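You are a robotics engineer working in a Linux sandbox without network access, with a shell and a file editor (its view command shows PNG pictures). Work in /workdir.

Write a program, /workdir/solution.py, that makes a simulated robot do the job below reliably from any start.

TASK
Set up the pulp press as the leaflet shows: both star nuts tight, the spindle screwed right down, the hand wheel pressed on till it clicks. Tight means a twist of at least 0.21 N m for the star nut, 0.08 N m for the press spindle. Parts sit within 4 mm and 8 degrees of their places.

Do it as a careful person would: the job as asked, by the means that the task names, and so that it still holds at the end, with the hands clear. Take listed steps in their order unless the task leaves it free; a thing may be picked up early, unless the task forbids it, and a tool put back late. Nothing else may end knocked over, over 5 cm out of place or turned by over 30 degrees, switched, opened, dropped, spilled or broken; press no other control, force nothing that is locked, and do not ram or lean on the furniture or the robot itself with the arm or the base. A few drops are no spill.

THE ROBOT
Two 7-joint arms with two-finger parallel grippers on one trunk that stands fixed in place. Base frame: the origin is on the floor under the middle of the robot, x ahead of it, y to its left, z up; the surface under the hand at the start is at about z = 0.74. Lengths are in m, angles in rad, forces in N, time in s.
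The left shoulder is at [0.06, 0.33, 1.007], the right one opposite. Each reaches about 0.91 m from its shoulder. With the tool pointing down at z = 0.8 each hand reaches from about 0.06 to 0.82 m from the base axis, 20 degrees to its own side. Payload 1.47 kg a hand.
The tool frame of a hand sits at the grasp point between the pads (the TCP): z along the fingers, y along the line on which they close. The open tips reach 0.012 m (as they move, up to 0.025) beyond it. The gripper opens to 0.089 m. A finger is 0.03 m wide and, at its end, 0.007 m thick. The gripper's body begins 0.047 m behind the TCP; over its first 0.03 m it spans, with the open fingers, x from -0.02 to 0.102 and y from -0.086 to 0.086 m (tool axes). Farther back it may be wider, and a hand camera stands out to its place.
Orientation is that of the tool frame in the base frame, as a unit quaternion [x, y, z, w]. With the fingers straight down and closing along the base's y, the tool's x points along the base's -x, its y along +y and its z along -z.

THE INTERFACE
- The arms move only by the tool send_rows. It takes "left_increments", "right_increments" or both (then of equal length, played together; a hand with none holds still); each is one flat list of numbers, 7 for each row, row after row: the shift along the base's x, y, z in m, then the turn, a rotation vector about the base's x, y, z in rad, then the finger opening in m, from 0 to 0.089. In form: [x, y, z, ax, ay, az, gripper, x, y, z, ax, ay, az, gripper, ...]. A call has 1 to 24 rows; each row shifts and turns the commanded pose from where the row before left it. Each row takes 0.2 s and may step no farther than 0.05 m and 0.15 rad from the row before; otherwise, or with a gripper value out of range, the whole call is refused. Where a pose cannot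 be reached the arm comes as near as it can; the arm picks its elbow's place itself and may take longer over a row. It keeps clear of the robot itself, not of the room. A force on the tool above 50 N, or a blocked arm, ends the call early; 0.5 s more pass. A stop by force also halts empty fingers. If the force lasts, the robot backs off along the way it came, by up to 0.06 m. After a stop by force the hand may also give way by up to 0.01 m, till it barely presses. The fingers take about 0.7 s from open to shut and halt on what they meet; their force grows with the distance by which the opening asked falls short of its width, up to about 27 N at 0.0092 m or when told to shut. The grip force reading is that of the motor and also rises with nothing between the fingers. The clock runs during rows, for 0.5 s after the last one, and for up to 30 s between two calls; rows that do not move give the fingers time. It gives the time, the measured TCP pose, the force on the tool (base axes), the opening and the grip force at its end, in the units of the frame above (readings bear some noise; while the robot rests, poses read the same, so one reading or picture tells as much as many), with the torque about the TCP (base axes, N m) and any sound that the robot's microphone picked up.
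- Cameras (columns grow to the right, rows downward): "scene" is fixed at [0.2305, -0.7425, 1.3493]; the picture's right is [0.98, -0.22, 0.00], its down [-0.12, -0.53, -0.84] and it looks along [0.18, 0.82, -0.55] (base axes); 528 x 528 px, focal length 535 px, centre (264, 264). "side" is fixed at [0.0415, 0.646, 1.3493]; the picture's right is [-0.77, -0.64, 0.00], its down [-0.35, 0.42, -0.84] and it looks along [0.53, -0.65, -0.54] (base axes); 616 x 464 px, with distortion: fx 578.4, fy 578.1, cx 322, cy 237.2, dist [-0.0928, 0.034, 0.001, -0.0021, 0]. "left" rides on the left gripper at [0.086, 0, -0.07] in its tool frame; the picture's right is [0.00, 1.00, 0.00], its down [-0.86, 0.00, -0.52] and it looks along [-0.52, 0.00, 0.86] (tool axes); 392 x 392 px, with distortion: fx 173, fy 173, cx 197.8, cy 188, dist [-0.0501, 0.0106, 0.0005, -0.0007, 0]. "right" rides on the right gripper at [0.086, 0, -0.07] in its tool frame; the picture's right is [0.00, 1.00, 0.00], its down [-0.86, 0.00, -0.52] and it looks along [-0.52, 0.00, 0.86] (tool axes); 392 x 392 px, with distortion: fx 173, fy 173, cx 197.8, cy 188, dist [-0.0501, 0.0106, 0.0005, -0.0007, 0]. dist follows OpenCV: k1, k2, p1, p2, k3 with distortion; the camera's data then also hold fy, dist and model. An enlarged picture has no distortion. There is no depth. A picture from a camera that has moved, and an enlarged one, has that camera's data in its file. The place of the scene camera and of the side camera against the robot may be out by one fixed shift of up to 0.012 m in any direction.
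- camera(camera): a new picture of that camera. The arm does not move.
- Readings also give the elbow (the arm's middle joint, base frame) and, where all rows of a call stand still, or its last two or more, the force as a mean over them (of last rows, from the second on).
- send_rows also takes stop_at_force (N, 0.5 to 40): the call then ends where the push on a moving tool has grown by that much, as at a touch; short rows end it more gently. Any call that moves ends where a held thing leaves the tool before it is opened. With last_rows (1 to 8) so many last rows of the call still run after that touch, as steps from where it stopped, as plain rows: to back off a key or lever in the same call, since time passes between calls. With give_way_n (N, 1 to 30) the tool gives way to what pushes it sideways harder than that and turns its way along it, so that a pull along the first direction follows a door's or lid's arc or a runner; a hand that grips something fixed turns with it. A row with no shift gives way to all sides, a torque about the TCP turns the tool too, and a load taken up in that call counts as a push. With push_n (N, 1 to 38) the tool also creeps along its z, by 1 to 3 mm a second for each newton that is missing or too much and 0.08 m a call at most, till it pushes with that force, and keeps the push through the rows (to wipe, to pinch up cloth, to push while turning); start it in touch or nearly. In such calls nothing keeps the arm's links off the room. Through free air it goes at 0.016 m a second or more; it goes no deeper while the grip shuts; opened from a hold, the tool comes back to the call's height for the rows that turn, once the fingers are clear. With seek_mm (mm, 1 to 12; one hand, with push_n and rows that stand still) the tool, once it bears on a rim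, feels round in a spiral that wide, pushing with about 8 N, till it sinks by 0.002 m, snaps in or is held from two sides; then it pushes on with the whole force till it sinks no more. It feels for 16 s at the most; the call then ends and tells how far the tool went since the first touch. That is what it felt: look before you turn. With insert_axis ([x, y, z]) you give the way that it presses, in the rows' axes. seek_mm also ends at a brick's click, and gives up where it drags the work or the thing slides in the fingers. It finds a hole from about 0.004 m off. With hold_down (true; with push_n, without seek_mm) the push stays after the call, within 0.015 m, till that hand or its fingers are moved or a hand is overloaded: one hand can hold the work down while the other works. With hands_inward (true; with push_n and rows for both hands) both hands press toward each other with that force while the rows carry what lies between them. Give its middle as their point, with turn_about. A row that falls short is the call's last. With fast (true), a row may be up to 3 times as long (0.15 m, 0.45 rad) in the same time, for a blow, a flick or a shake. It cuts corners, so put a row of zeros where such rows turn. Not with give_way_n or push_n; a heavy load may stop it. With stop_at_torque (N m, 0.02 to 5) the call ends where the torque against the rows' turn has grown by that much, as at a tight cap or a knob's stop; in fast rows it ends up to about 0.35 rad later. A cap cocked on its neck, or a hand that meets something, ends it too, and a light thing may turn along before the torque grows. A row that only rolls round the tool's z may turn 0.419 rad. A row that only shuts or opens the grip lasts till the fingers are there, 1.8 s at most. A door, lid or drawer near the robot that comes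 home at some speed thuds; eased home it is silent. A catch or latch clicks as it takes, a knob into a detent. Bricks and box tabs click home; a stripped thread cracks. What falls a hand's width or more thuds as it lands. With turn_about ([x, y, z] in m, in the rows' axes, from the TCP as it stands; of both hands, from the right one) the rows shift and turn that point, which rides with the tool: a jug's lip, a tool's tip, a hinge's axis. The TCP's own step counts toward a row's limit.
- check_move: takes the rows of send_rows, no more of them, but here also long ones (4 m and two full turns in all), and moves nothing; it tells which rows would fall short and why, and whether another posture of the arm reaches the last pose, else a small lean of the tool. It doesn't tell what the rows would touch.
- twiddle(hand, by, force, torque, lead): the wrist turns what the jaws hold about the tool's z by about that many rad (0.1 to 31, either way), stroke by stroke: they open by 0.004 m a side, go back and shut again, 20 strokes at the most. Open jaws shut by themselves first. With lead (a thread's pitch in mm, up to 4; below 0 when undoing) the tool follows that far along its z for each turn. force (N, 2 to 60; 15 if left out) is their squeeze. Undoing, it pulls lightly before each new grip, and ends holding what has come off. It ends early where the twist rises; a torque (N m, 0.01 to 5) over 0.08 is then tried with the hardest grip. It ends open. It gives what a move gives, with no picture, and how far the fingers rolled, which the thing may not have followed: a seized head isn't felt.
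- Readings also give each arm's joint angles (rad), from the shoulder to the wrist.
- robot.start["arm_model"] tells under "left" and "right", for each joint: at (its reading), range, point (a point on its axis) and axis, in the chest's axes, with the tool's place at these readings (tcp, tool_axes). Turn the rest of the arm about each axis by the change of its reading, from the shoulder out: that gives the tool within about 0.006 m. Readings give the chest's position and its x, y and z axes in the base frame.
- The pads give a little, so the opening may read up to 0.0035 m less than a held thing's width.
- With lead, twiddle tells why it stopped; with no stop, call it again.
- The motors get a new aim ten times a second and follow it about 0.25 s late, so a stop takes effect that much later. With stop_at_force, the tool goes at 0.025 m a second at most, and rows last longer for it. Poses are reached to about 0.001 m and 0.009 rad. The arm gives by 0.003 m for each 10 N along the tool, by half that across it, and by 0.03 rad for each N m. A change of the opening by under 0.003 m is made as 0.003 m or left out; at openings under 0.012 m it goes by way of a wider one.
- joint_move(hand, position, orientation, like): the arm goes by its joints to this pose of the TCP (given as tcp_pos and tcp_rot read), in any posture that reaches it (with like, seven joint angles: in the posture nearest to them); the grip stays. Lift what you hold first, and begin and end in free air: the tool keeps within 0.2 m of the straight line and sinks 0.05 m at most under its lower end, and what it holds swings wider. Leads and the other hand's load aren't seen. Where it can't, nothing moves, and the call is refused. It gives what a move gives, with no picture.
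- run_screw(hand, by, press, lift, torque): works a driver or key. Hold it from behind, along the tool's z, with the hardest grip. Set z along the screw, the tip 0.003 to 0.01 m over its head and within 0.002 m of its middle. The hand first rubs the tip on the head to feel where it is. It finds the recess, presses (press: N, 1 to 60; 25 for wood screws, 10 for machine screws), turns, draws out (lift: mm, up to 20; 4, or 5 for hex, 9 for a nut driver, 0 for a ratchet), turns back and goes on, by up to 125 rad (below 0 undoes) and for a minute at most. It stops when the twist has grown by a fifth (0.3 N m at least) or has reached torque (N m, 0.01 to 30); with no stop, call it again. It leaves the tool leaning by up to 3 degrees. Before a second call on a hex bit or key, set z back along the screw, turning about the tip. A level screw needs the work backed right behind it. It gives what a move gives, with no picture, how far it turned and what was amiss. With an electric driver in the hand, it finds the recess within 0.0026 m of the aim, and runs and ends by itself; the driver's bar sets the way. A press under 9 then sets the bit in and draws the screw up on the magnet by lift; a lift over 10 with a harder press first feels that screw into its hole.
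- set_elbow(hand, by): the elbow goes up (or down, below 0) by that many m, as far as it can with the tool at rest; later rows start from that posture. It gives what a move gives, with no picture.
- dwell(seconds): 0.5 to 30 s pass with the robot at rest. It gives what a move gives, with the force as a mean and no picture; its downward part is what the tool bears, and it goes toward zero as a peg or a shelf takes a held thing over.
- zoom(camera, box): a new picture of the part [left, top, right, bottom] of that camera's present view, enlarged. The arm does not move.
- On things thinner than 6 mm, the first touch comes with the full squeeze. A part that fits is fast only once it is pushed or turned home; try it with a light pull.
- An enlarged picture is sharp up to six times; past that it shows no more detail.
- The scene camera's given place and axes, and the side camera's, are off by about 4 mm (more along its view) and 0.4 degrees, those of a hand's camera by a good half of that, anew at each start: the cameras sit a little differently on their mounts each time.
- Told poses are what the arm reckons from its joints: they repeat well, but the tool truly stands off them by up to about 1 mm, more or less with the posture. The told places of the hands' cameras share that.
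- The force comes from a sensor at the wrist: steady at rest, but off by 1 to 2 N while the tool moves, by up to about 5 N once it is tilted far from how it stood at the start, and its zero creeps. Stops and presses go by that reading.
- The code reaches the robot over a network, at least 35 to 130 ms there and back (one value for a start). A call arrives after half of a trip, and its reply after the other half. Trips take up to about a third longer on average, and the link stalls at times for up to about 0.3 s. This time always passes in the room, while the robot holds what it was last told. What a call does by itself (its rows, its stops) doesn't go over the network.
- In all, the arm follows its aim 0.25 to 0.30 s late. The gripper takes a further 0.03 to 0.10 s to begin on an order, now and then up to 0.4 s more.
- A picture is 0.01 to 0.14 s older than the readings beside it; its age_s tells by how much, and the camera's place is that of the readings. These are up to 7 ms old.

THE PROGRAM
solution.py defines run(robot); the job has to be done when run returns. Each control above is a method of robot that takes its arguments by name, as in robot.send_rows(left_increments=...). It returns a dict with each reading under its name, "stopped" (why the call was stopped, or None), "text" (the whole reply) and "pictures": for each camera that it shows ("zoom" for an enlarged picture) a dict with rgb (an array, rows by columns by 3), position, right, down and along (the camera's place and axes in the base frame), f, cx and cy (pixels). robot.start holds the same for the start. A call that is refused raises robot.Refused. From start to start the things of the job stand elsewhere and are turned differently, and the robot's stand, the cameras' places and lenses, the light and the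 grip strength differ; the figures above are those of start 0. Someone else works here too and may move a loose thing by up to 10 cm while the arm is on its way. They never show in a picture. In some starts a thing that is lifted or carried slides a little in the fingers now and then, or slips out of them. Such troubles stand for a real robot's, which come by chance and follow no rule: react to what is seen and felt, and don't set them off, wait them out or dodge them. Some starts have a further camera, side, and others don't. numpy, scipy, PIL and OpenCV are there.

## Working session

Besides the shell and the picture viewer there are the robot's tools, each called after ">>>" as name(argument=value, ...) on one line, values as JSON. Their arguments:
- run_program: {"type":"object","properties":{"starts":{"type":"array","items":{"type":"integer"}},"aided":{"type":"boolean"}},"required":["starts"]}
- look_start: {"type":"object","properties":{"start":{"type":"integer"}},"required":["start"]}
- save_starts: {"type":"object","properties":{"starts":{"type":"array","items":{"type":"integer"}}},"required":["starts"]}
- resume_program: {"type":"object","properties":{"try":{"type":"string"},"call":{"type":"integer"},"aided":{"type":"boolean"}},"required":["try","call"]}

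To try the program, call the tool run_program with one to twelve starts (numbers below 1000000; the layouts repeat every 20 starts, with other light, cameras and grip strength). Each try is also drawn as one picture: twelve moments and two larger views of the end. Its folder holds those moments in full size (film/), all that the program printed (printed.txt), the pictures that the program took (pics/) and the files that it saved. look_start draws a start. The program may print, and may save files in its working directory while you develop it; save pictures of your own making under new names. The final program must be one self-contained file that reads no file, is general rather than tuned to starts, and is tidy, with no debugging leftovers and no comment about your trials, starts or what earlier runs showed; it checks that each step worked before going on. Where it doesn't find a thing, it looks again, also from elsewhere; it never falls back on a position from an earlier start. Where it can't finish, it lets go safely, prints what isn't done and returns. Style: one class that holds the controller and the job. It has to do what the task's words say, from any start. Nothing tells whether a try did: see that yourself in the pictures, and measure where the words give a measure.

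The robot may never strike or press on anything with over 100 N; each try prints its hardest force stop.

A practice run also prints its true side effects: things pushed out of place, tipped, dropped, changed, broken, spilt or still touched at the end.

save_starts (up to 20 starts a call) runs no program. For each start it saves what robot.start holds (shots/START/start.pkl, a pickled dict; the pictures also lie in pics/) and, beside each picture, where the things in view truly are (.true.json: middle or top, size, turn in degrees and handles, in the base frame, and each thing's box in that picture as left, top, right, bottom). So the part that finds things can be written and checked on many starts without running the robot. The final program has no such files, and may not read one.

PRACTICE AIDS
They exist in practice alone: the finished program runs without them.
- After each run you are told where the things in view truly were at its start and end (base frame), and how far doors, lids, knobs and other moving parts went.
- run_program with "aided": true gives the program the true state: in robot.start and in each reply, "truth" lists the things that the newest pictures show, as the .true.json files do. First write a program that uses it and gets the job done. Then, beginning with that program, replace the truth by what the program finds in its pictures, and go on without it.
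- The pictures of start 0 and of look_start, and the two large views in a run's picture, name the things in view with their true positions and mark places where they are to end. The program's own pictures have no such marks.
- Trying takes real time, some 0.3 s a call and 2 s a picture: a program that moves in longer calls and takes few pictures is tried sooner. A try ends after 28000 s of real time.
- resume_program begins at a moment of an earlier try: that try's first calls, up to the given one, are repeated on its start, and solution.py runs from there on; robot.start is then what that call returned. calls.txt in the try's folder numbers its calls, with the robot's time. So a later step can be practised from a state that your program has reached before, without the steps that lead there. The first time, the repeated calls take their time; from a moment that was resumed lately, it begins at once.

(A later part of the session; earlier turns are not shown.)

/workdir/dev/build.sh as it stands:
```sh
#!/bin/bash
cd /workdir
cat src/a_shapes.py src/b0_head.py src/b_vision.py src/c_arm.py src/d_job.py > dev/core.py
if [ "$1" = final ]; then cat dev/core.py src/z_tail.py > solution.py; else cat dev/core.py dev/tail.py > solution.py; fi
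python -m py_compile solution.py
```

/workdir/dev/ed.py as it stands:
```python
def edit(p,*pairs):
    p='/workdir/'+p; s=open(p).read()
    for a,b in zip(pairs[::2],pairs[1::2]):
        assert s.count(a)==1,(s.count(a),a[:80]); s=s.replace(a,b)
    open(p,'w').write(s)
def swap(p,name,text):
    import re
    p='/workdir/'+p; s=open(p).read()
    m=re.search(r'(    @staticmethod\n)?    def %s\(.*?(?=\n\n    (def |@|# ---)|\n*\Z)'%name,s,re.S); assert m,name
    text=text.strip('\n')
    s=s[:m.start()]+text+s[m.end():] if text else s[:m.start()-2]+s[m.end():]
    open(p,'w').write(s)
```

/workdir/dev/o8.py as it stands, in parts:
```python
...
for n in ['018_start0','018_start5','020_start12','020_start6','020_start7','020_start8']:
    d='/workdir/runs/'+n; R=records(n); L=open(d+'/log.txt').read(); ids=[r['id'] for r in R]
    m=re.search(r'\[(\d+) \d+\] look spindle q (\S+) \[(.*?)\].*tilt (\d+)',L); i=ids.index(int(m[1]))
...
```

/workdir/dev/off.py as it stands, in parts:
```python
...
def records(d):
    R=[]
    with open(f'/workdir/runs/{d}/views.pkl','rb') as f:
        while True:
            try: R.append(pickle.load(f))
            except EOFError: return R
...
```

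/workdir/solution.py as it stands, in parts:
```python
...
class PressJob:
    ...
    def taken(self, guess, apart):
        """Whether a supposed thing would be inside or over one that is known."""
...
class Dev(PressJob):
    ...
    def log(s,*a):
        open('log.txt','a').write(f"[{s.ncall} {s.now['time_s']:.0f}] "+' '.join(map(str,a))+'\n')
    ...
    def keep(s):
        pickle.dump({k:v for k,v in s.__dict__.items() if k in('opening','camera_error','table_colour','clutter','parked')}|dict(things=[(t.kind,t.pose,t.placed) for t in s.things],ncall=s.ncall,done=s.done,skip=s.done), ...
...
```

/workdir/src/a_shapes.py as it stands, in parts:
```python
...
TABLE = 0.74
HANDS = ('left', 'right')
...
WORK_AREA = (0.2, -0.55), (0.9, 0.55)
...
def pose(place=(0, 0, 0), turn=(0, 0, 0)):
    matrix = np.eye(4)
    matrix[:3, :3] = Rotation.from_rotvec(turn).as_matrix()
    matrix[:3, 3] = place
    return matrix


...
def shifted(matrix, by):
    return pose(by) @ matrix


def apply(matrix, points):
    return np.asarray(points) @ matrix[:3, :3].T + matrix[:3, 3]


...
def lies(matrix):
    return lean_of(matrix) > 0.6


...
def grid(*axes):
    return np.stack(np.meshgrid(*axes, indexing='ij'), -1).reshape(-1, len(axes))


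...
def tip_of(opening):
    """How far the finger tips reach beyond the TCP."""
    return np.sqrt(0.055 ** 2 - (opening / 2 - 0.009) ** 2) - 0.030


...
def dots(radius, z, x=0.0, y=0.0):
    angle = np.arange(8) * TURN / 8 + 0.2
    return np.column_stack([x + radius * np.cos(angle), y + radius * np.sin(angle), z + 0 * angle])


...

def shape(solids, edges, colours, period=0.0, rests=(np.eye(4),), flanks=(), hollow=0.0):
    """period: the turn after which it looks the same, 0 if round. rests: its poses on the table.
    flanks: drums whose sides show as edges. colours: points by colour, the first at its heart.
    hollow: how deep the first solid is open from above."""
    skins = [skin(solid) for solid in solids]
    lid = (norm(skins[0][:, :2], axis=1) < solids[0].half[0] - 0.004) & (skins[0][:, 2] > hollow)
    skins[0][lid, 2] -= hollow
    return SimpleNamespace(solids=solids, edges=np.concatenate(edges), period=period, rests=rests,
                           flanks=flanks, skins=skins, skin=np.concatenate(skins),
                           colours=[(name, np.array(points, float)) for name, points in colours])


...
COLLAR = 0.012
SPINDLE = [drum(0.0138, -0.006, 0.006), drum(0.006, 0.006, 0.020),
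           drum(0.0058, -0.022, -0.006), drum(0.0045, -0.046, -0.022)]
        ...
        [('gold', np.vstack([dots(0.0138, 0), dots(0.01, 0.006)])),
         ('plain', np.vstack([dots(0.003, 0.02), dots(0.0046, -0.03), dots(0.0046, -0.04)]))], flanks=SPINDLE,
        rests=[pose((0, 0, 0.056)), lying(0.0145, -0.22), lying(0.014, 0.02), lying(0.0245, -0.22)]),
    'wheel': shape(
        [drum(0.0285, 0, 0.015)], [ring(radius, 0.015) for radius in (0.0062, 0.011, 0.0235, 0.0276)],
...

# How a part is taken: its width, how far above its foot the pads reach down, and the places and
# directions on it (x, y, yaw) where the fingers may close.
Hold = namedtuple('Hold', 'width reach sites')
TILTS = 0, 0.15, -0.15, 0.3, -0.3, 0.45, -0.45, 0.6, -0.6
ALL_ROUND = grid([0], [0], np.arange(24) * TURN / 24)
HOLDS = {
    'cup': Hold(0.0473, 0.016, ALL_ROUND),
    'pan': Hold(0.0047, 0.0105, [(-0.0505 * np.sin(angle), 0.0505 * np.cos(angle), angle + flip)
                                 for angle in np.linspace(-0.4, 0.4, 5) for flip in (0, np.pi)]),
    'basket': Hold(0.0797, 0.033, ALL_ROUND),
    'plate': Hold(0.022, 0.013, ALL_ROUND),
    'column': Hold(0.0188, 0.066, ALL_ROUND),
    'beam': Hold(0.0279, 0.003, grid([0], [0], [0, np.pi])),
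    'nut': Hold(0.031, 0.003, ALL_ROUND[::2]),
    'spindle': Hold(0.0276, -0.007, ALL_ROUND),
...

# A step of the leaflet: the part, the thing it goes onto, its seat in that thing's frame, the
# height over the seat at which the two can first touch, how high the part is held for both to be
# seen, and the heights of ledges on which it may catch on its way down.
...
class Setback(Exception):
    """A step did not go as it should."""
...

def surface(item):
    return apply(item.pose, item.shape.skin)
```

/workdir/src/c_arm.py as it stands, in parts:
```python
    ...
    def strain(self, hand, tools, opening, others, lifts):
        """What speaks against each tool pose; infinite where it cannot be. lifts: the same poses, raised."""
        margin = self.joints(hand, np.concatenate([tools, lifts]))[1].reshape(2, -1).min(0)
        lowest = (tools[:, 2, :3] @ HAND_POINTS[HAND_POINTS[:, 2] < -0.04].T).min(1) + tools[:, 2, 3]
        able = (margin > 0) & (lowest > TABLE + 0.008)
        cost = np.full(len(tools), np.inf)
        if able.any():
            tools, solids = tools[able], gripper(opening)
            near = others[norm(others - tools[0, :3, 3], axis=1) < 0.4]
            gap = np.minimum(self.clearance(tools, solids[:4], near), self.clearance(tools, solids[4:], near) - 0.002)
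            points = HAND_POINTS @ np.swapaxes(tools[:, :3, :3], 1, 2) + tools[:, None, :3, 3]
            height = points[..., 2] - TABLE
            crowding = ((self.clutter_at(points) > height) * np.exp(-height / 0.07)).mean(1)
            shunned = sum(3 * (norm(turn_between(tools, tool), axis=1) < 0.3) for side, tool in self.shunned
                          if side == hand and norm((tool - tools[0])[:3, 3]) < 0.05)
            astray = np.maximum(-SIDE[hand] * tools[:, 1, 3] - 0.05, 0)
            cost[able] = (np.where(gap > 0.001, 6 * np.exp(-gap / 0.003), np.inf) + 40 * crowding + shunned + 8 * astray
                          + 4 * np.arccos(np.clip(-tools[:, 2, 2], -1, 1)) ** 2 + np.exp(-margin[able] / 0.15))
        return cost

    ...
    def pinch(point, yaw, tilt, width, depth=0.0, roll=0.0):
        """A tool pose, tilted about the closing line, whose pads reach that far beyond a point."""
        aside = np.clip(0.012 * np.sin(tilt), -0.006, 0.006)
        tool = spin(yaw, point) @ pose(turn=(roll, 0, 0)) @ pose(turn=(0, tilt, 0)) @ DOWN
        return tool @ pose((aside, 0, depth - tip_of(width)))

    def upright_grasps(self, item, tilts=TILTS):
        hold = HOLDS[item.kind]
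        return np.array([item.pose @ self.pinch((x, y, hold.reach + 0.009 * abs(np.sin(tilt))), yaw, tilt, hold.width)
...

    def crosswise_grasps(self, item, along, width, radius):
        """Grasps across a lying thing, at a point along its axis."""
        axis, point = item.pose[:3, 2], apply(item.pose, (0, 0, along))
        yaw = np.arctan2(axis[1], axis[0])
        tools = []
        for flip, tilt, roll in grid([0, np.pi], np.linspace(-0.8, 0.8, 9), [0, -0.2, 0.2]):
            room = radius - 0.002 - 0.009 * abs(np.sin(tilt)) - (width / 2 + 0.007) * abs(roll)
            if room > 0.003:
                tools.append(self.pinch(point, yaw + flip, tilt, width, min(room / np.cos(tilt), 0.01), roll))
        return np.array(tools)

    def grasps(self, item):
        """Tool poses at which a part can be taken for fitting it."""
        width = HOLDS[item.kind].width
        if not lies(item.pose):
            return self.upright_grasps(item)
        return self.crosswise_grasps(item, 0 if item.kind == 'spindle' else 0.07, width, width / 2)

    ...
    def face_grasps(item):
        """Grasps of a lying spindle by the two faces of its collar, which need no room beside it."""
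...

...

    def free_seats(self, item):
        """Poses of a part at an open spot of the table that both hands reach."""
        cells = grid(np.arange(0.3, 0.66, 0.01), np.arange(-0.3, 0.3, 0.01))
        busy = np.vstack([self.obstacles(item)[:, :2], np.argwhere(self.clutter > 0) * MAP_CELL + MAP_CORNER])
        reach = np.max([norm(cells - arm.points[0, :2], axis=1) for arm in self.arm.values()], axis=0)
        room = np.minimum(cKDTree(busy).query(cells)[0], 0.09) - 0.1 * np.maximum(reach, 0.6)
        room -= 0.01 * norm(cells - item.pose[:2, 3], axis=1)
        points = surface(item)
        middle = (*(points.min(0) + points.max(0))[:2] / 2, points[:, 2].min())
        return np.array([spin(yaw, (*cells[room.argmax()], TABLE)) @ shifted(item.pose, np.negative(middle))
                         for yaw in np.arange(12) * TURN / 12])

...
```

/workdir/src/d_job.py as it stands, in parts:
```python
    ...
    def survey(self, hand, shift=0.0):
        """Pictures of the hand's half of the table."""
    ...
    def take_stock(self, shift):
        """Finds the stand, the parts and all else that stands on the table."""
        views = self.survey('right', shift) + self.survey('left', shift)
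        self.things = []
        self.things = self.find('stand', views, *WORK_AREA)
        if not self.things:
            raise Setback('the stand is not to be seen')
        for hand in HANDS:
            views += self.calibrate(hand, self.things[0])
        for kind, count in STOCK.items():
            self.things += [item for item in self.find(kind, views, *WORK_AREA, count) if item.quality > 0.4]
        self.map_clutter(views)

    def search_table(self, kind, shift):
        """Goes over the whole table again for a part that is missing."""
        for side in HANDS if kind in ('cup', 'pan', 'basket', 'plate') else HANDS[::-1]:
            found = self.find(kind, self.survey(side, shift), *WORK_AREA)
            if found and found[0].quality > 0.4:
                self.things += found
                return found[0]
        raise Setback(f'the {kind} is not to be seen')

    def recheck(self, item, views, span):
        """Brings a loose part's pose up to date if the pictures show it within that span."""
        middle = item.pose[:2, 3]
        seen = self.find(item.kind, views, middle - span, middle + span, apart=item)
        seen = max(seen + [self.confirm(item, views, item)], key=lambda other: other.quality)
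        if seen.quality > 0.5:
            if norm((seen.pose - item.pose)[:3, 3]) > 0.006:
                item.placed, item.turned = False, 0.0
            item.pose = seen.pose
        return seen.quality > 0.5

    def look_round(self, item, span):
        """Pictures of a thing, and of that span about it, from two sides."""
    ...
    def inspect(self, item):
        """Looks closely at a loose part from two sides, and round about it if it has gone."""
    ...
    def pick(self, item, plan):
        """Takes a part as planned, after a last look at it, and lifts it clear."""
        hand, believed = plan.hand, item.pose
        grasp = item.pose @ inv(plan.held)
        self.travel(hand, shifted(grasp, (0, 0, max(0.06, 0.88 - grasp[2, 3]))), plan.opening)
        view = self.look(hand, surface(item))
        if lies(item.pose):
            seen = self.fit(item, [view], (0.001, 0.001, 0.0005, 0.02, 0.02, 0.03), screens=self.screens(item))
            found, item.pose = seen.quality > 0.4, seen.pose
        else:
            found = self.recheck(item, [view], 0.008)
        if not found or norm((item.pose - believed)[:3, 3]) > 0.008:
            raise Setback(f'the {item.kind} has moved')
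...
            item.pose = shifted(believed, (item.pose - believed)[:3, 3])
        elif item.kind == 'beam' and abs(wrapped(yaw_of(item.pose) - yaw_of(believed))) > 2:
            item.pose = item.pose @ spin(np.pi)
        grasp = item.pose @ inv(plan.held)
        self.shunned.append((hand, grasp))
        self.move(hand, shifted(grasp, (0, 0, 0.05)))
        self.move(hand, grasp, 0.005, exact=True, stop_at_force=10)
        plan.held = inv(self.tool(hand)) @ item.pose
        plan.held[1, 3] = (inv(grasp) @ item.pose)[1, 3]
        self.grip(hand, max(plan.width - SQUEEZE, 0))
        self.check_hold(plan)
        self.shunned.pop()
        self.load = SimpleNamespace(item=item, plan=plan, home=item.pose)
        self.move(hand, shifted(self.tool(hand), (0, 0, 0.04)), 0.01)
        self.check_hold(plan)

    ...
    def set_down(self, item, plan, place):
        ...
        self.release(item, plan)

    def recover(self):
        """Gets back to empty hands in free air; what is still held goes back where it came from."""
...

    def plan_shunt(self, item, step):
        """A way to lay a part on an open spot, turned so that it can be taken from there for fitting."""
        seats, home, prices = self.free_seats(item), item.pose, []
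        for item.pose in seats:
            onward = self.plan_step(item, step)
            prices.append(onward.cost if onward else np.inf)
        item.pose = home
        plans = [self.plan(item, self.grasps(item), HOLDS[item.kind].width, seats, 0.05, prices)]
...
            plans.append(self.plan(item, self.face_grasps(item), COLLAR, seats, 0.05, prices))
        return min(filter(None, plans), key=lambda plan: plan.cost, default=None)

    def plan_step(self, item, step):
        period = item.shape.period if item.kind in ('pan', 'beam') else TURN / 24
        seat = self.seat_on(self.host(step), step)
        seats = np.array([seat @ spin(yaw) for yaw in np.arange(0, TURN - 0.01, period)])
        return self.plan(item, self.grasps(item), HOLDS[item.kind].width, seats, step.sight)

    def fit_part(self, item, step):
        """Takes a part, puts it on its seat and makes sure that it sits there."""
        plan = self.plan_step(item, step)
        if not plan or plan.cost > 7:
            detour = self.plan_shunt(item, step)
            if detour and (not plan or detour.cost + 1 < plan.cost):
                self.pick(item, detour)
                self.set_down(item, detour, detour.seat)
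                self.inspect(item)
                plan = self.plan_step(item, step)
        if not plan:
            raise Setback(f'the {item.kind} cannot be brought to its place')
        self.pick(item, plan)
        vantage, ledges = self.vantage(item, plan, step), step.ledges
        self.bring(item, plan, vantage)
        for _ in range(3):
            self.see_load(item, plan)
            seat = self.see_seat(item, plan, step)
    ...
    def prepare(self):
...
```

```bash
cd /workdir/dev; export OMP_NUM_THREADS=1; cat > e2.py <<'E'
from ed import *
edit('src/a_shapes.py',
'''flanks=(), hollow=0.0):''','''flanks=(), hollow=0.0, sure=0.5):''',
'''    hollow: how deep the first solid is open from above."""''','''    hollow: how deep the first solid is open from above. sure: the rating from which it counts as seen."""''',
"flanks=flanks, skins=skins,","flanks=flanks, sure=sure, skins=skins,",
"dots(0.0046, -0.04)]))], flanks=SPINDLE,\n","dots(0.0046, -0.04)]))],\n        flanks=SPINDLE, sure=0.38,\n",
'''# How a part is taken: its width, how far above its foot the pads reach down, and the places and
# directions on it (x, y, yaw) where the fingers may close.
Hold = namedtuple('Hold', 'width reach sites')''','''# How a part is taken: its width, how far above its foot the pads reach down, the places and
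# directions on it (x, y, yaw) where the fingers may close, and where along its axis if it lies.
Hold = namedtuple('Hold', 'width reach sites waist', defaults=[0])''',
"0.016, ALL_ROUND)","0.016, ALL_ROUND, 0.026)","0.033, ALL_ROUND)","0.033, ALL_ROUND, 0.04)","0.066, ALL_ROUND)","0.066, ALL_ROUND, 0.07)","ALL_ROUND[::2])","ALL_ROUND[::2], 0.009)",
"\n# A step of the leaflet:","SLENDER = 'column', 'spindle'\n\n# A step of the leaflet:")
swap('src/c_arm.py','crosswise_grasps','''
    def crosswise_grasps(self, item):
        """Grasps across a lying part."""
        hold = HOLDS[item.kind]
        axis, point = item.pose[:3, 2], apply(item.pose, (0, 0, hold.waist))
        yaw = np.arctan2(axis[1], axis[0])
        tools = []
        for flip, tilt, roll in grid([0, np.pi], np.linspace(-0.8, 0.8, 9), [0, -0.2, 0.2]):
            room = hold.width / 2 - 0.002 - 0.009 * abs(np.sin(tilt)) - (hold.width / 2 + 0.007) * abs(roll)
            if room > 0.001:
                tools.append(self.pinch(point, yaw + flip, tilt, hold.width, min(room / np.cos(tilt), 0.01), roll))
        return np.array(tools)
''')
swap('src/c_arm.py','grasps','''
    def grasps(self, item):
        """Tool poses at which a part can be taken."""
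        return self.crosswise_grasps(item) if lies(item.pose) else self.upright_grasps(item)
''')
edit('src/c_arm.py',
'''    def free_seats(self, item):
        """Poses of a part at an open spot of the table that both hands reach."""''','''    def free_seats(self, item, place):
        """Poses of a part, leaning as in the given one, at an open spot that both hands reach."""''',
"        points = surface(item)\n        middle","        points = apply(place, item.shape.skin)\n        middle",
"@ shifted(item.pose, np.negative(middle))","@ shifted(place, np.negative(middle))",
'''        able = (margin > 0) & (lowest > TABLE + 0.008)
''','''        tips = (tools[:, 2, :3] @ grid([-0.008, 0.008], [-opening / 2, opening / 2], [tip_of(opening)]).T).min(1)
        able = (margin > 0) & (lowest > TABLE + 0.008) & (tips + tools[:, 2, 3] > TABLE)
''')
swap('src/d_job.py','plan_shunt','''
    def plan_shunt(self, item, step):
        """A way to lay a part on an open spot, turned so that it can be taken from there for fitting."""
        seats, home, prices = self.free_seats(item, item.pose), item.pose, []
        for item.pose in seats:
            onward = self.plan_step(item, step)
            prices.append(onward.cost if onward else np.inf)
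        item.pose = home
        plans = [self.plan(item, self.grasps(item), HOLDS[item.kind].width, seats, 0.05, prices)]
        if item.kind == 'spindle' and lies(item.pose):
            plans.append(self.plan(item, self.face_grasps(item), COLLAR, seats, 0.05, prices))
        return min(filter(None, plans), key=lambda plan: plan.cost, default=None)

    def stand_up(self, item):
        """Sets a part that has toppled on its foot again, or so nearly that it tips onto it."""
        axis = item.pose[:3, 2]
        hinge = np.cross(axis, (0, 0, 1)) / norm(axis[:2])
        leans = np.array([0, 0.2, 0.4])
        seats = [self.free_seats(item, pose(turn=hinge * (np.arccos(axis[2]) - lean)) @ item.pose) for lean in leans]
        plan = self.plan(item, self.grasps(item), HOLDS[item.kind].width, np.concatenate(seats), 0.05,
                         np.repeat(3 * leans, len(seats[0])))
        plan = plan or self.plan(item, self.grasps(item), HOLDS[item.kind].width,
                                 self.free_seats(item, item.pose), 0.05)
        if not plan:
            raise Setback(f'the {item.kind} has toppled and cannot be stood up')
        self.shunt(item, plan)

    def shunt(self, item, plan):
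        self.pick(item, plan)
        self.set_down(item, plan, plan.seat)
        self.inspect(item)
''')
edit('src/d_job.py','''        plan = self.plan_step(item, step)
        if not plan or''','''        for _ in range(2):
            if lies(item.pose) and item.kind not in SLENDER:
                self.stand_up(item)
        plan = self.plan_step(item, step)
        if not plan or''',
'''                self.pick(item, detour)
                self.set_down(item, detour, detour.seat)
                self.inspect(item)
''','''                self.shunt(item, detour)
''',
"if not item.shape.period and not lies(item.pose) or item.kind == 'nut':","if not lies(item.pose) and item.shape.period < 2:",
"*WORK_AREA, count) if item.quality > 0.4]","*WORK_AREA, count) if plausible(item)]",
"if found and found[0].quality > 0.4:","if found and plausible(found[0]):",
'''        if seen.quality > 0.5:
            if norm''','''        if seen.quality > seen.shape.sure:
            if norm''',"        return seen.quality > 0.5\n","        return seen.quality > seen.shape.sure\n")
edit('src/a_shapes.py','''def surface(item):''','''def plausible(item):
    return item.quality > item.shape.sure - 0.08


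def surface(item):''')
E
python e2.py; ./build.sh; cat > topple.py <<'E'

def topple(j,kind,lean=1.3):
    item=[t for t in j.things if t.kind==kind and not t.placed][0]
    for a in range(3):
        try:
            if a: j.inspect(item)
            seats=j.free_seats(item,pose(turn=(lean,0,0)))
            plan=j.plan(item,j.upright_grasps(item,(0,.3,-.3,.45,-.45,.6,-.6,.75,-.75)),HOLDS[kind].width,seats,.05)
            if not plan: j.log('no topple plan',kind); return
            j.pick(item,plan); j.set_down(item,plan,plan.seat); j.log('TOPPLED',kind,item.pose[:3,3]); return item
        except Setback: j.recover()
E
cp ../solution.py base_dev.py; cat base_dev.py topple.py > ../solution.py; cat >> ../solution.py <<'E'

def run(robot):
    j=Dev(robot); j.prepare()
    for k in ('cup','basket','nut','column'):
        it=topple(j,k)
        if it:
            for span in (.03,.13): j.look_round(it,span); j.log('DATA',k,span)
    for h in HANDS: j.survey(h); j.log('SURVEY')
    j.keep()
E
python -m py_compile ../solution.py
```

```text
(no output)
```

>>> run_program(starts=[13,14,15,16], aided=true)

```text
start 13: the program ran to its end; ended at 475 s after 308 calls; force stops 0; side effects: none; picture: runs/023_start13/film.png
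truly, at the start (base frame, m): press stand middle [0.441, -0.034, 0.824], turned -90.0 degrees; catch cup middle [0.31, 0.206, 0.76], turned -67.0 degrees; spouted pan middle [0.564, 0.168, 0.752], turned 155.0 degrees; pulp basket middle [0.632, -0.013, 0.77], turned -86.0 degrees; pressing plate middle [0.289, 0.097, 0.755], turned -89.0 degrees; press column middle [0.578, -0.206, 0.793], turned -84.0 degrees; press column middle [0.518, -0.212, 0.793], turned -84.0 degrees; press beam middle [0.287, -0.102, 0.749], turned -92.0 degrees; star nut middle [0.348, -0.18, 0.749], turned -170.0 degrees; star nut middle [0.301, -0.244, 0.749], turned -145.0 degrees; press spindle middle [0.473, -0.154, 0.752], turned 116.0 degrees; hand wheel middle [0.407, -0.31, 0.748], turned 68.0 degrees; peg board middle [0.518, -0.212, 0.76], turned -84.0 degrees; kale shot bottle middle [0.38, -0.395, 0.78], turned -95.0 degrees; ginger shot bottle middle [0.46, -0.395, 0.78], turned -85.0 degrees; pulp press leaflet middle [0.81, -0.021, 0.873], turned -91.0 degrees
truly, at the end (base frame, m): press stand middle [0.441, -0.034, 0.824], turned -90.0 degrees; catch cup middle [0.398, 0.155, 0.762], turned -43.0 degrees; spouted pan middle [0.564, 0.168, 0.752], turned 155.0 degrees; pulp basket middle [0.627, -0.067, 0.78], turned -179.0 degrees; pressing plate middle [0.289, 0.097, 0.755], turned -89.0 degrees; press column middle [0.578, -0.206, 0.793], turned -84.0 degrees; press column middle [0.618, 0.041, 0.749], turned -11.0 degrees; press beam middle [0.287, -0.102, 0.749], turned -92.0 degrees; star nut middle [0.371, -0.199, 0.756], turned 0.0 degrees; star nut middle [0.301, -0.244, 0.749], turned -145.0 degrees; press spindle middle [0.473, -0.154, 0.752], turned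 116.0 degrees; hand wheel middle [0.407, -0.31, 0.748], turned 68.0 degrees; peg board middle [0.518, -0.212, 0.76], turned -84.0 degrees; kale shot bottle middle [0.38, -0.395, 0.78], turned -95.0 degrees; ginger shot bottle middle [0.46, -0.395, 0.78], turned -85.0 degrees; beet shot bottle middle [0.54, -0.395, 0.78], turned -75.0 degrees

start 14: the program ran to its end; ended at 409 s after 278 calls; force stops 0; side effects: none; picture: runs/023_start14/film.png
truly, at the start (base frame, m): press stand middle [0.495, 0.104, 0.824], turned -176.0 degrees; catch cup middle [0.278, 0.353, 0.76], turned -92.0 degrees; spouted pan middle [0.574, 0.319, 0.752], turned 104.0 degrees; pulp basket middle [0.427, 0.281, 0.77], turned -111.0 degrees; pressing plate middle [0.3, 0.256, 0.755], turned -89.0 degrees; press column middle [0.616, -0.11, 0.793], turned -110.0 degrees; press column middle [0.56, -0.09, 0.793], turned -110.0 degrees; press beam middle [0.299, 0.096, 0.749], turned -98.0 degrees; star nut middle [0.378, -0.055, 0.749], turned 92.0 degrees; star nut middle [0.277, -0.115, 0.749], turned -26.0 degrees; press spindle middle [0.431, -0.121, 0.752], turned 28.0 degrees; hand wheel middle [0.402, -0.158, 0.748], turned -59.0 degrees; ginger shot bottle middle [0.46, -0.245, 0.78], turned -85.0 degrees; kale shot bottle middle [0.38, -0.245, 0.78], turned -95.0 degrees; beet shot bottle middle [0.54, -0.245, 0.78], turned -75.0 degrees; pear shot bottle middle [0.46, -0.32, 0.78], turned -90.0 degrees
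truly, at the end (base frame, m): press stand middle [0.495, 0.104, 0.824], turned -176.0 degrees; catch cup middle [0.303, -0.193, 0.762], turned 1.0 degrees; spouted pan middle [0.574, 0.319, 0.752], turned 104.0 degrees; pulp basket middle [0.439, 0.249, 0.78], turned -121.0 degrees; pressing plate middle [0.3, 0.256, 0.755], turned -89.0 degrees; press column middle [0.616, -0.11, 0.793], turned -110.0 degrees; press column middle [0.641, 0.021, 0.749], turned 89.0 degrees; press beam middle [0.299, 0.096, 0.749], turned -98.0 degrees; star nut middle [0.378, -0.055, 0.749], turned 92.0 degrees; star nut middle [0.301, -0.094, 0.756], turned 150.0 degrees; press spindle middle [0.431, -0.121, 0.752], turned 28.0 degrees; hand wheel middle [0.402, -0.158, 0.748], turned -59.0 degrees; kale shot bottle middle [0.38, -0.245, 0.78], turned -95.0 degrees; ginger shot bottle middle [0.46, -0.245, 0.78], turned -85.0 degrees; peg board middle [0.559, -0.09, 0.76], turned -110.0 degrees; beet shot bottle middle [0.54, -0.245, 0.78], turned -75.0 degrees

start 15: the program ran to its end; ended at 392 s after 272 calls; force stops 0; side effects: none; picture: runs/023_start15/film.png
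truly, at the start (base frame, m): press stand middle [0.4, 0.123, 0.824], turned -88.0 degrees; catch cup middle [0.352, 0.267, 0.76], turned -17.0 degrees; spouted pan middle [0.543, 0.327, 0.752], turned -40.0 degrees; pulp basket middle [0.565, 0.083, 0.77], turned -160.0 degrees; pressing plate middle [0.383, 0.35, 0.755], turned -92.0 degrees; press column middle [0.577, -0.083, 0.793], turned -108.0 degrees; press column middle [0.52, -0.064, 0.793], turned -108.0 degrees; press beam middle [0.249, 0.09, 0.749], turned -100.0 degrees; star nut middle [0.319, -0.015, 0.749], turned -151.0 degrees; star nut middle [0.227, -0.142, 0.749], turned -147.0 degrees; press spindle middle [0.466, 0.014, 0.752], turned 95.0 degrees; hand wheel middle [0.358, -0.109, 0.748], turned 93.0 degrees; ginger shot bottle middle [0.41, -0.245, 0.78], turned -85.0 degrees; beet shot bottle middle [0.49, -0.245, 0.78], turned -75.0 degrees; peg board middle [0.52, -0.064, 0.76], turned -108.0 degrees; kale shot bottle middle [0.33, -0.245, 0.78], turned -95.0 degrees
truly, at the end (base frame, m): press stand middle [0.4, 0.123, 0.824], turned -88.0 degrees; catch cup middle [0.301, 0.259, 0.762], turned -2.0 degrees; spouted pan middle [0.543, 0.327, 0.752], turned -40.0 degrees; pulp basket middle [0.568, 0.071, 0.78], turned 1.0 degrees; pressing plate middle [0.383, 0.35, 0.755], turned -92.0 degrees; press column middle [0.584, 0.214, 0.749], turned -120.0 degrees; press column middle [0.52, -0.064, 0.793], turned -108.0 degrees; press beam middle [0.249, 0.09, 0.749], turned -100.0 degrees; star nut middle [0.319, -0.015, 0.749], turned -151.0 degrees; star nut middle [0.227, -0.142, 0.749], turned -147.0 degrees; press spindle middle [0.466, 0.014, 0.752], turned 95.0 degrees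; hand wheel middle [0.358, -0.109, 0.748], turned 93.0 degrees; ginger shot bottle middle [0.41, -0.245, 0.78], turned -85.0 degrees; peg board middle [0.52, -0.064, 0.76], turned -108.0 degrees; kale shot bottle middle [0.33, -0.245, 0.78], turned -95.0 degrees; beet shot bottle middle [0.49, -0.245, 0.78], turned -75.0 degrees

start 16: the program ran to its end; ended at 412 s after 276 calls; force stops 0; side effects: none; picture: runs/023_start16/film.png
truly, at the start (base frame, m): press stand middle [0.438, 0.0, 0.824], turned -84.0 degrees; catch cup middle [0.238, 0.256, 0.76], turned -108.0 degrees; spouted pan middle [0.508, 0.215, 0.752], turned -75.0 degrees; pulp basket middle [0.352, 0.259, 0.77], turned -94.0 degrees; pressing plate middle [0.258, 0.146, 0.755], turned -94.0 degrees; press column middle [0.532, -0.182, 0.793], turned -100.0 degrees; press column middle [0.473, -0.171, 0.793], turned -100.0 degrees; press beam middle [0.281, -0.004, 0.749], turned -78.0 degrees; star nut middle [0.322, -0.135, 0.749], turned 76.0 degrees; star nut middle [0.305, -0.185, 0.749], turned -94.0 degrees; press spindle middle [0.392, -0.164, 0.762], turned 75.0 degrees; hand wheel middle [0.274, -0.265, 0.748], turned 78.0 degrees; peg board middle [0.473, -0.171, 0.76], turned -100.0 degrees; ginger shot bottle middle [0.41, -0.345, 0.78], turned -85.0 degrees; beet shot bottle middle [0.49, -0.345, 0.78], turned -75.0 degrees; kale shot bottle middle [0.33, -0.345, 0.78], turned -95.0 degrees
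truly, at the end (base frame, m): press stand middle [0.438, 0.0, 0.824], turned -84.0 degrees; catch cup middle [0.362, 0.137, 0.762], turned 124.0 degrees; spouted pan middle [0.508, 0.215, 0.752], turned -75.0 degrees; pulp basket middle [0.349, 0.233, 0.78], turned -120.0 degrees; pressing plate middle [0.258, 0.146, 0.755], turned -94.0 degrees; press column middle [0.532, -0.182, 0.793], turned -100.0 degrees; press column middle [0.368, -0.259, 0.749], turned 62.0 degrees; press beam middle [0.281, -0.004, 0.749], turned -78.0 degrees; star nut middle [0.61, -0.288, 0.756], turned 0.0 degrees; star nut middle [0.305, -0.185, 0.749], turned -94.0 degrees; press spindle middle [0.394, -0.164, 0.762], turned 37.0 degrees; hand wheel middle [0.274, -0.265, 0.748], turned 78.0 degrees; peg board middle [0.473, -0.171, 0.76], turned -100.0 degrees; ginger shot bottle middle [0.41, -0.345, 0.78], turned -85.0 degrees; kale shot bottle middle [0.33, -0.345, 0.78], turned -95.0 degrees; beet shot bottle middle [0.49, -0.345, 0.78], turned -75.0 degrees
```

```bash
cd /workdir/dev; export OMP_NUM_THREADS=1; grep -h "SETBACK\|no topple" ../runs/023_start*/log.txt | cut -c1-140; cat > o10.py <<'E'
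from off import *
import re
rows=[]
for n in ['023_start13','023_start14','023_start16']:
    R=records(n); L=open('/workdir/runs/'+n+'/log.txt').read(); ids=[r['id'] for r in R]; ims=[]
    for m in re.finditer(r'\[(\d+) \d+\] DATA (\w+) 0.03',L):
        i=ids.index(int(m[1]))
        for r in R[i-1:i+1]: ims.append(cv2.resize(cv2.imdecode(r['args'][1],1),(240,240),interpolation=cv2.INTER_AREA))
        if n[-1]=='3': print([t for t in R[i]['truth'] if m[2] in t['name']][-1])
    rows.append(np.hstack(ims))
cv2.imwrite('a.png',np.vstack(rows)[...,::-1])
E
python o10.py
```

```text
[127 206] SETBACK the left hand did not get there (stopped in row 5 (left hand): the held thing left the too
[229 381] SETBACK the right hand did not get there (stopped in row 10 (right hand): the held thing left the 
[248 406] SETBACK the column is not where it seemed to be
[266 432] SETBACK the column is not where it seemed to be
[161 248] SETBACK the nut has moved
[176 266] SETBACK the nut has moved
[191 284] SETBACK the nut has moved
{'name': 'catch cup', 'centre': [0.398, 0.155, 0.762], 'size': [0.048, 0.047, 0.04], 'yaw': -43.0, 'tilt': 85, 'foot_top_z': [0.729, 0.795]}
{'name': 'pulp basket', 'centre': [0.627, -0.067, 0.78], 'size': [0.079, 0.079, 0.06], 'yaw': -179.0, 'tilt': 90, 'foot_top_z': [0.74, 0.82]}
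{'name': 'star nut', 'centre': [0.301, -0.244, 0.749], 'size': [0.031, 0.031, 0.018], 'yaw': -145.0, 'tilt': 0, 'foot_top_z': [0.74, 0.758]}Traceback (most recent call last):
  File "/workdir/dev/o10.py", line 11, in <module>
    cv2.imwrite('a.png',np.vstack(rows)[...,::-1])
                        ~~~~~~~~~^^^^^^
    return _nx.concatenate(arrs, 0, dtype=dtype, casting=casting)
           ~~~~~~~~~~~~~~~^^^^^^^^^^^^^^^^^^^^^^^^^^^^^^^^^^^^^^^
ValueError: all the input array dimensions except for the concatenation axis must match exactly, but along dimension 1, the array at index 0 has size 1440 and the array at index 1 has size 1920
```

View /workdir/dev/a.png

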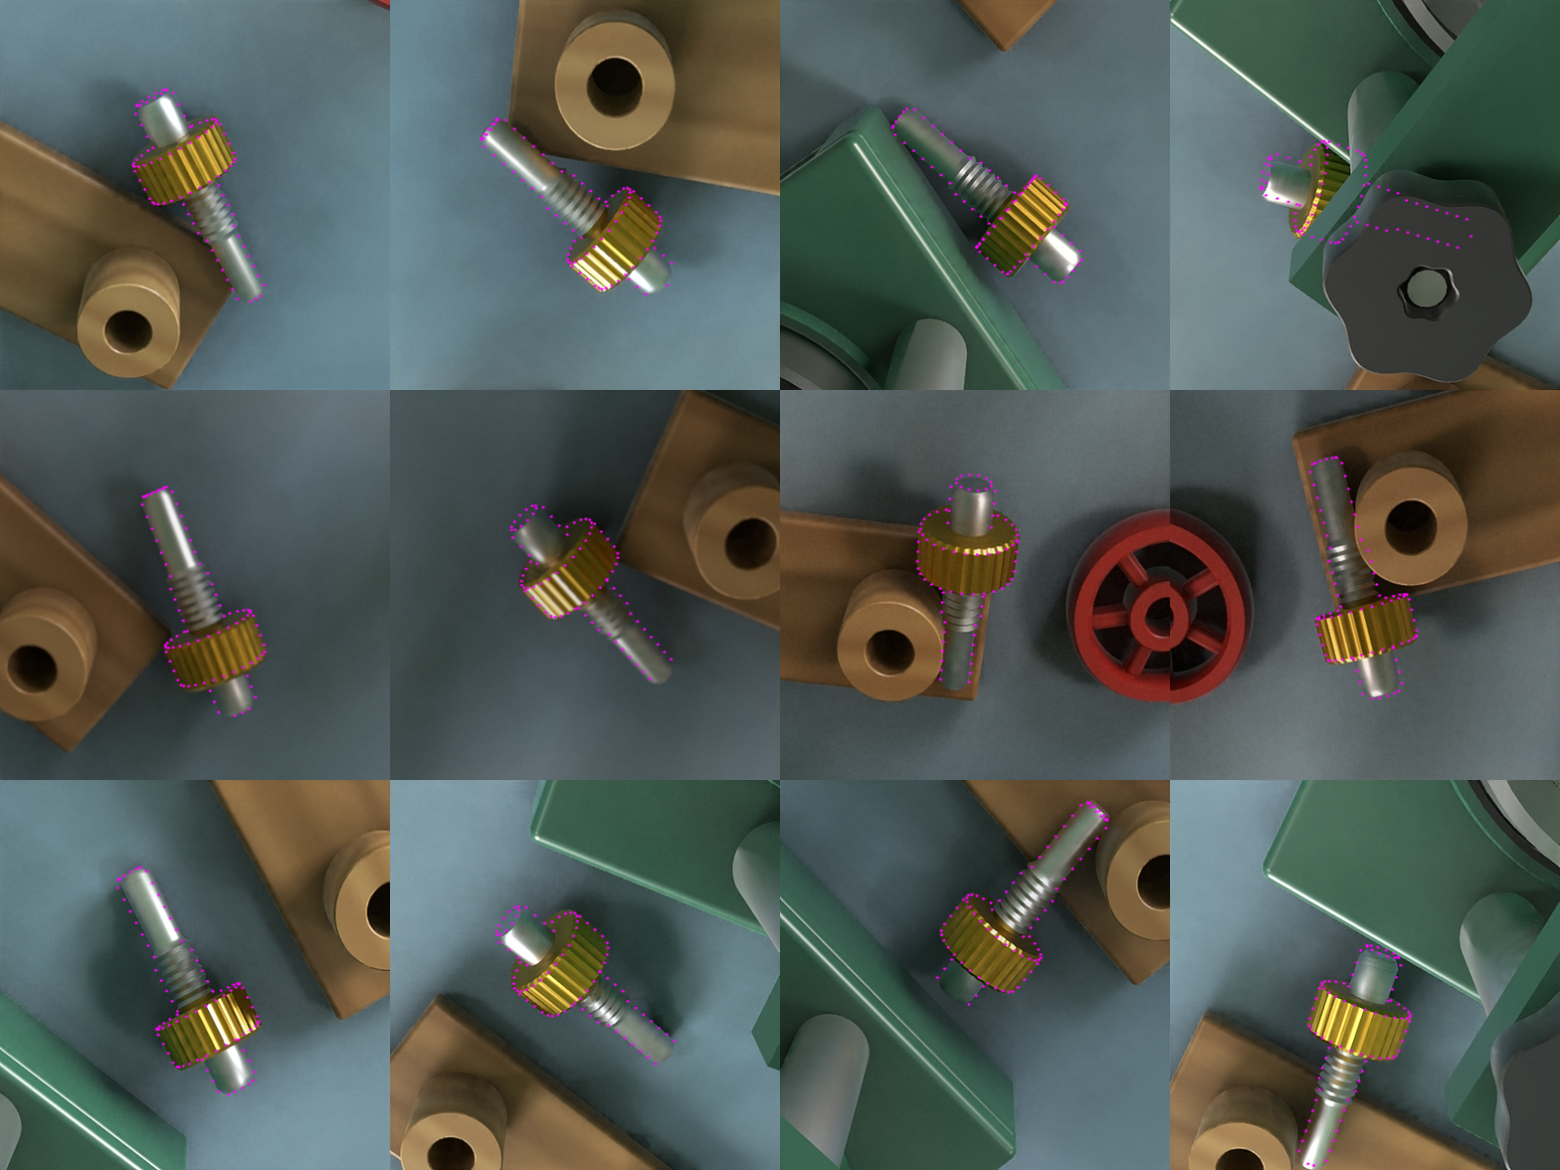

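```bash
cd /workdir/dev; export OMP_NUM_THREADS=1; sed -i "s/'023_start13',/'023_start15',/; s/rows.append(np.hstack(ims))/rows.append(np.hstack((ims+[ims[0]*0]*8)[:8]))/; s/(240,240)/(200,200)/" o10.py; python o10.py; grep -A22 "PICK nut" ../runs/023_start15/log.txt | head -16| cut -c1-170; grep -A12 "PICK column" ../runs/023_start13/log.txt | cut -c1-170
```

```text
[156 239] PICK nut right w 0.031 tilt 34 40 cost 4.9 [ 0.2264 -0.1383  0.74  ] -> [ 0.4575 -0.1443  0.7542]
[161 248] look nut q 0.37 [ 0.2254 -0.1412  0.74  ] d [-1.  -2.9  0. ] rot [0.  0.  0.7] off [-1.6  0.8  0. ] tilt 0
[161 248]   width 0.0472
[161 248] SETBACK the nut has moved
[171 261] look nut q 0.86 [ 0.2253 -0.1405  0.74  ] d [0. 0. 0.] rot [0. 0. 0.] off [-1.7  1.5  0. ] tilt 0
[171 261] PICK nut right w 0.031 tilt 34 40 cost 4.8 [ 0.2253 -0.1405  0.74  ] -> [ 0.4575 -0.1443  0.7542]
[176 266] look nut q 0.38 [ 0.2253 -0.1413  0.74  ] d [ 0.  -0.8  0. ] rot [0. 0. 0.] off [-1.7  0.7  0. ] tilt 0
[176 266]   width 0.0468
[176 266] SETBACK the nut has moved
[186 279] look nut q 0.88 [ 0.2254 -0.1406  0.74  ] d [-0.9  0.4  0. ] rot [ 0.   0.  -0.1] off [-1.6  1.4  0. ] tilt 0
[186 279] PICK nut right w 0.031 tilt 34 40 cost 4.8 [ 0.2254 -0.1406  0.74  ] -> [ 0.4575 -0.1443  0.7542]
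[191 284] look nut q 0.38 [ 0.2253 -0.1415  0.74  ] d [-0.  -0.9  0. ] rot [ 0.   0.  -0.1] off [-1.7  0.5  0. ] tilt 0
[191 284]   width 0.0476
[191 284] SETBACK the nut has moved
[192 286] PICK column left w 0.0188 tilt 43 32 cost 3.9 [ 0.5754 -0.082   0.75  ] -> [0.6159 0.1893 0.7495]
[197 297] look column q 0.92 [ 0.5761 -0.0827  0.75  ] d [0. 0. 0.] rot [0. 0. 0.] off [-0.9  0.3  0. ] tilt 0
[217 359] PICK column right w 0.0188 tilt 34 42 cost 4.6 [ 0.5173 -0.2101  0.75  ] -> [0.6307 0.0041 0.7495]
[221 364] look column q 0.63 [ 0.5188 -0.2094  0.75  ] d [ 0.5 -1.8  0. ] rot [0. 0. 0.] off [0.8 2.6 0. ] tilt 0
[226 372]   width 0.0202
[229 381]     send_rows {} ['heard: thud', 'stopped in row 10 (right hand): the held thing left the tool
[229 381] SETBACK the right hand did not get there (stopped in row 10 (right hand): the held thing left the 
[239 394] look column q 0.05 [ 0.5175 -0.2097  0.75  ] d [-1.3 -0.3  0. ] rot [ 0.  0. -0.] off [-60.5  -3.7   0. ] tilt 0
[248 406] look column q 0.33 [ 0.3999 -0.3408  0.74  ] d [0.6 0.1 0. ] rot [ 0.  0. -0.] off [-178.1 -134.8  -10. ] tilt 0
[248 406] SETBACK the column is not where it seemed to be
[257 419] look column q 0.05 [ 0.5179 -0.2094  0.75  ] d [-0.9  0.   0. ] rot [ 0.  0. -0.] off [-60.1  -3.4   0. ] tilt 0
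[266 432] look column q 0.35 [ 0.401  -0.3407  0.74  ] d [0.3 0.2 0. ] rot [0. 0. 0.] off [-177.  -134.7  -10. ] tilt 0
[266 432] SETBACK the column is not where it seemed to be
[287 453] SURVEY
[308 475] SURVEY
```

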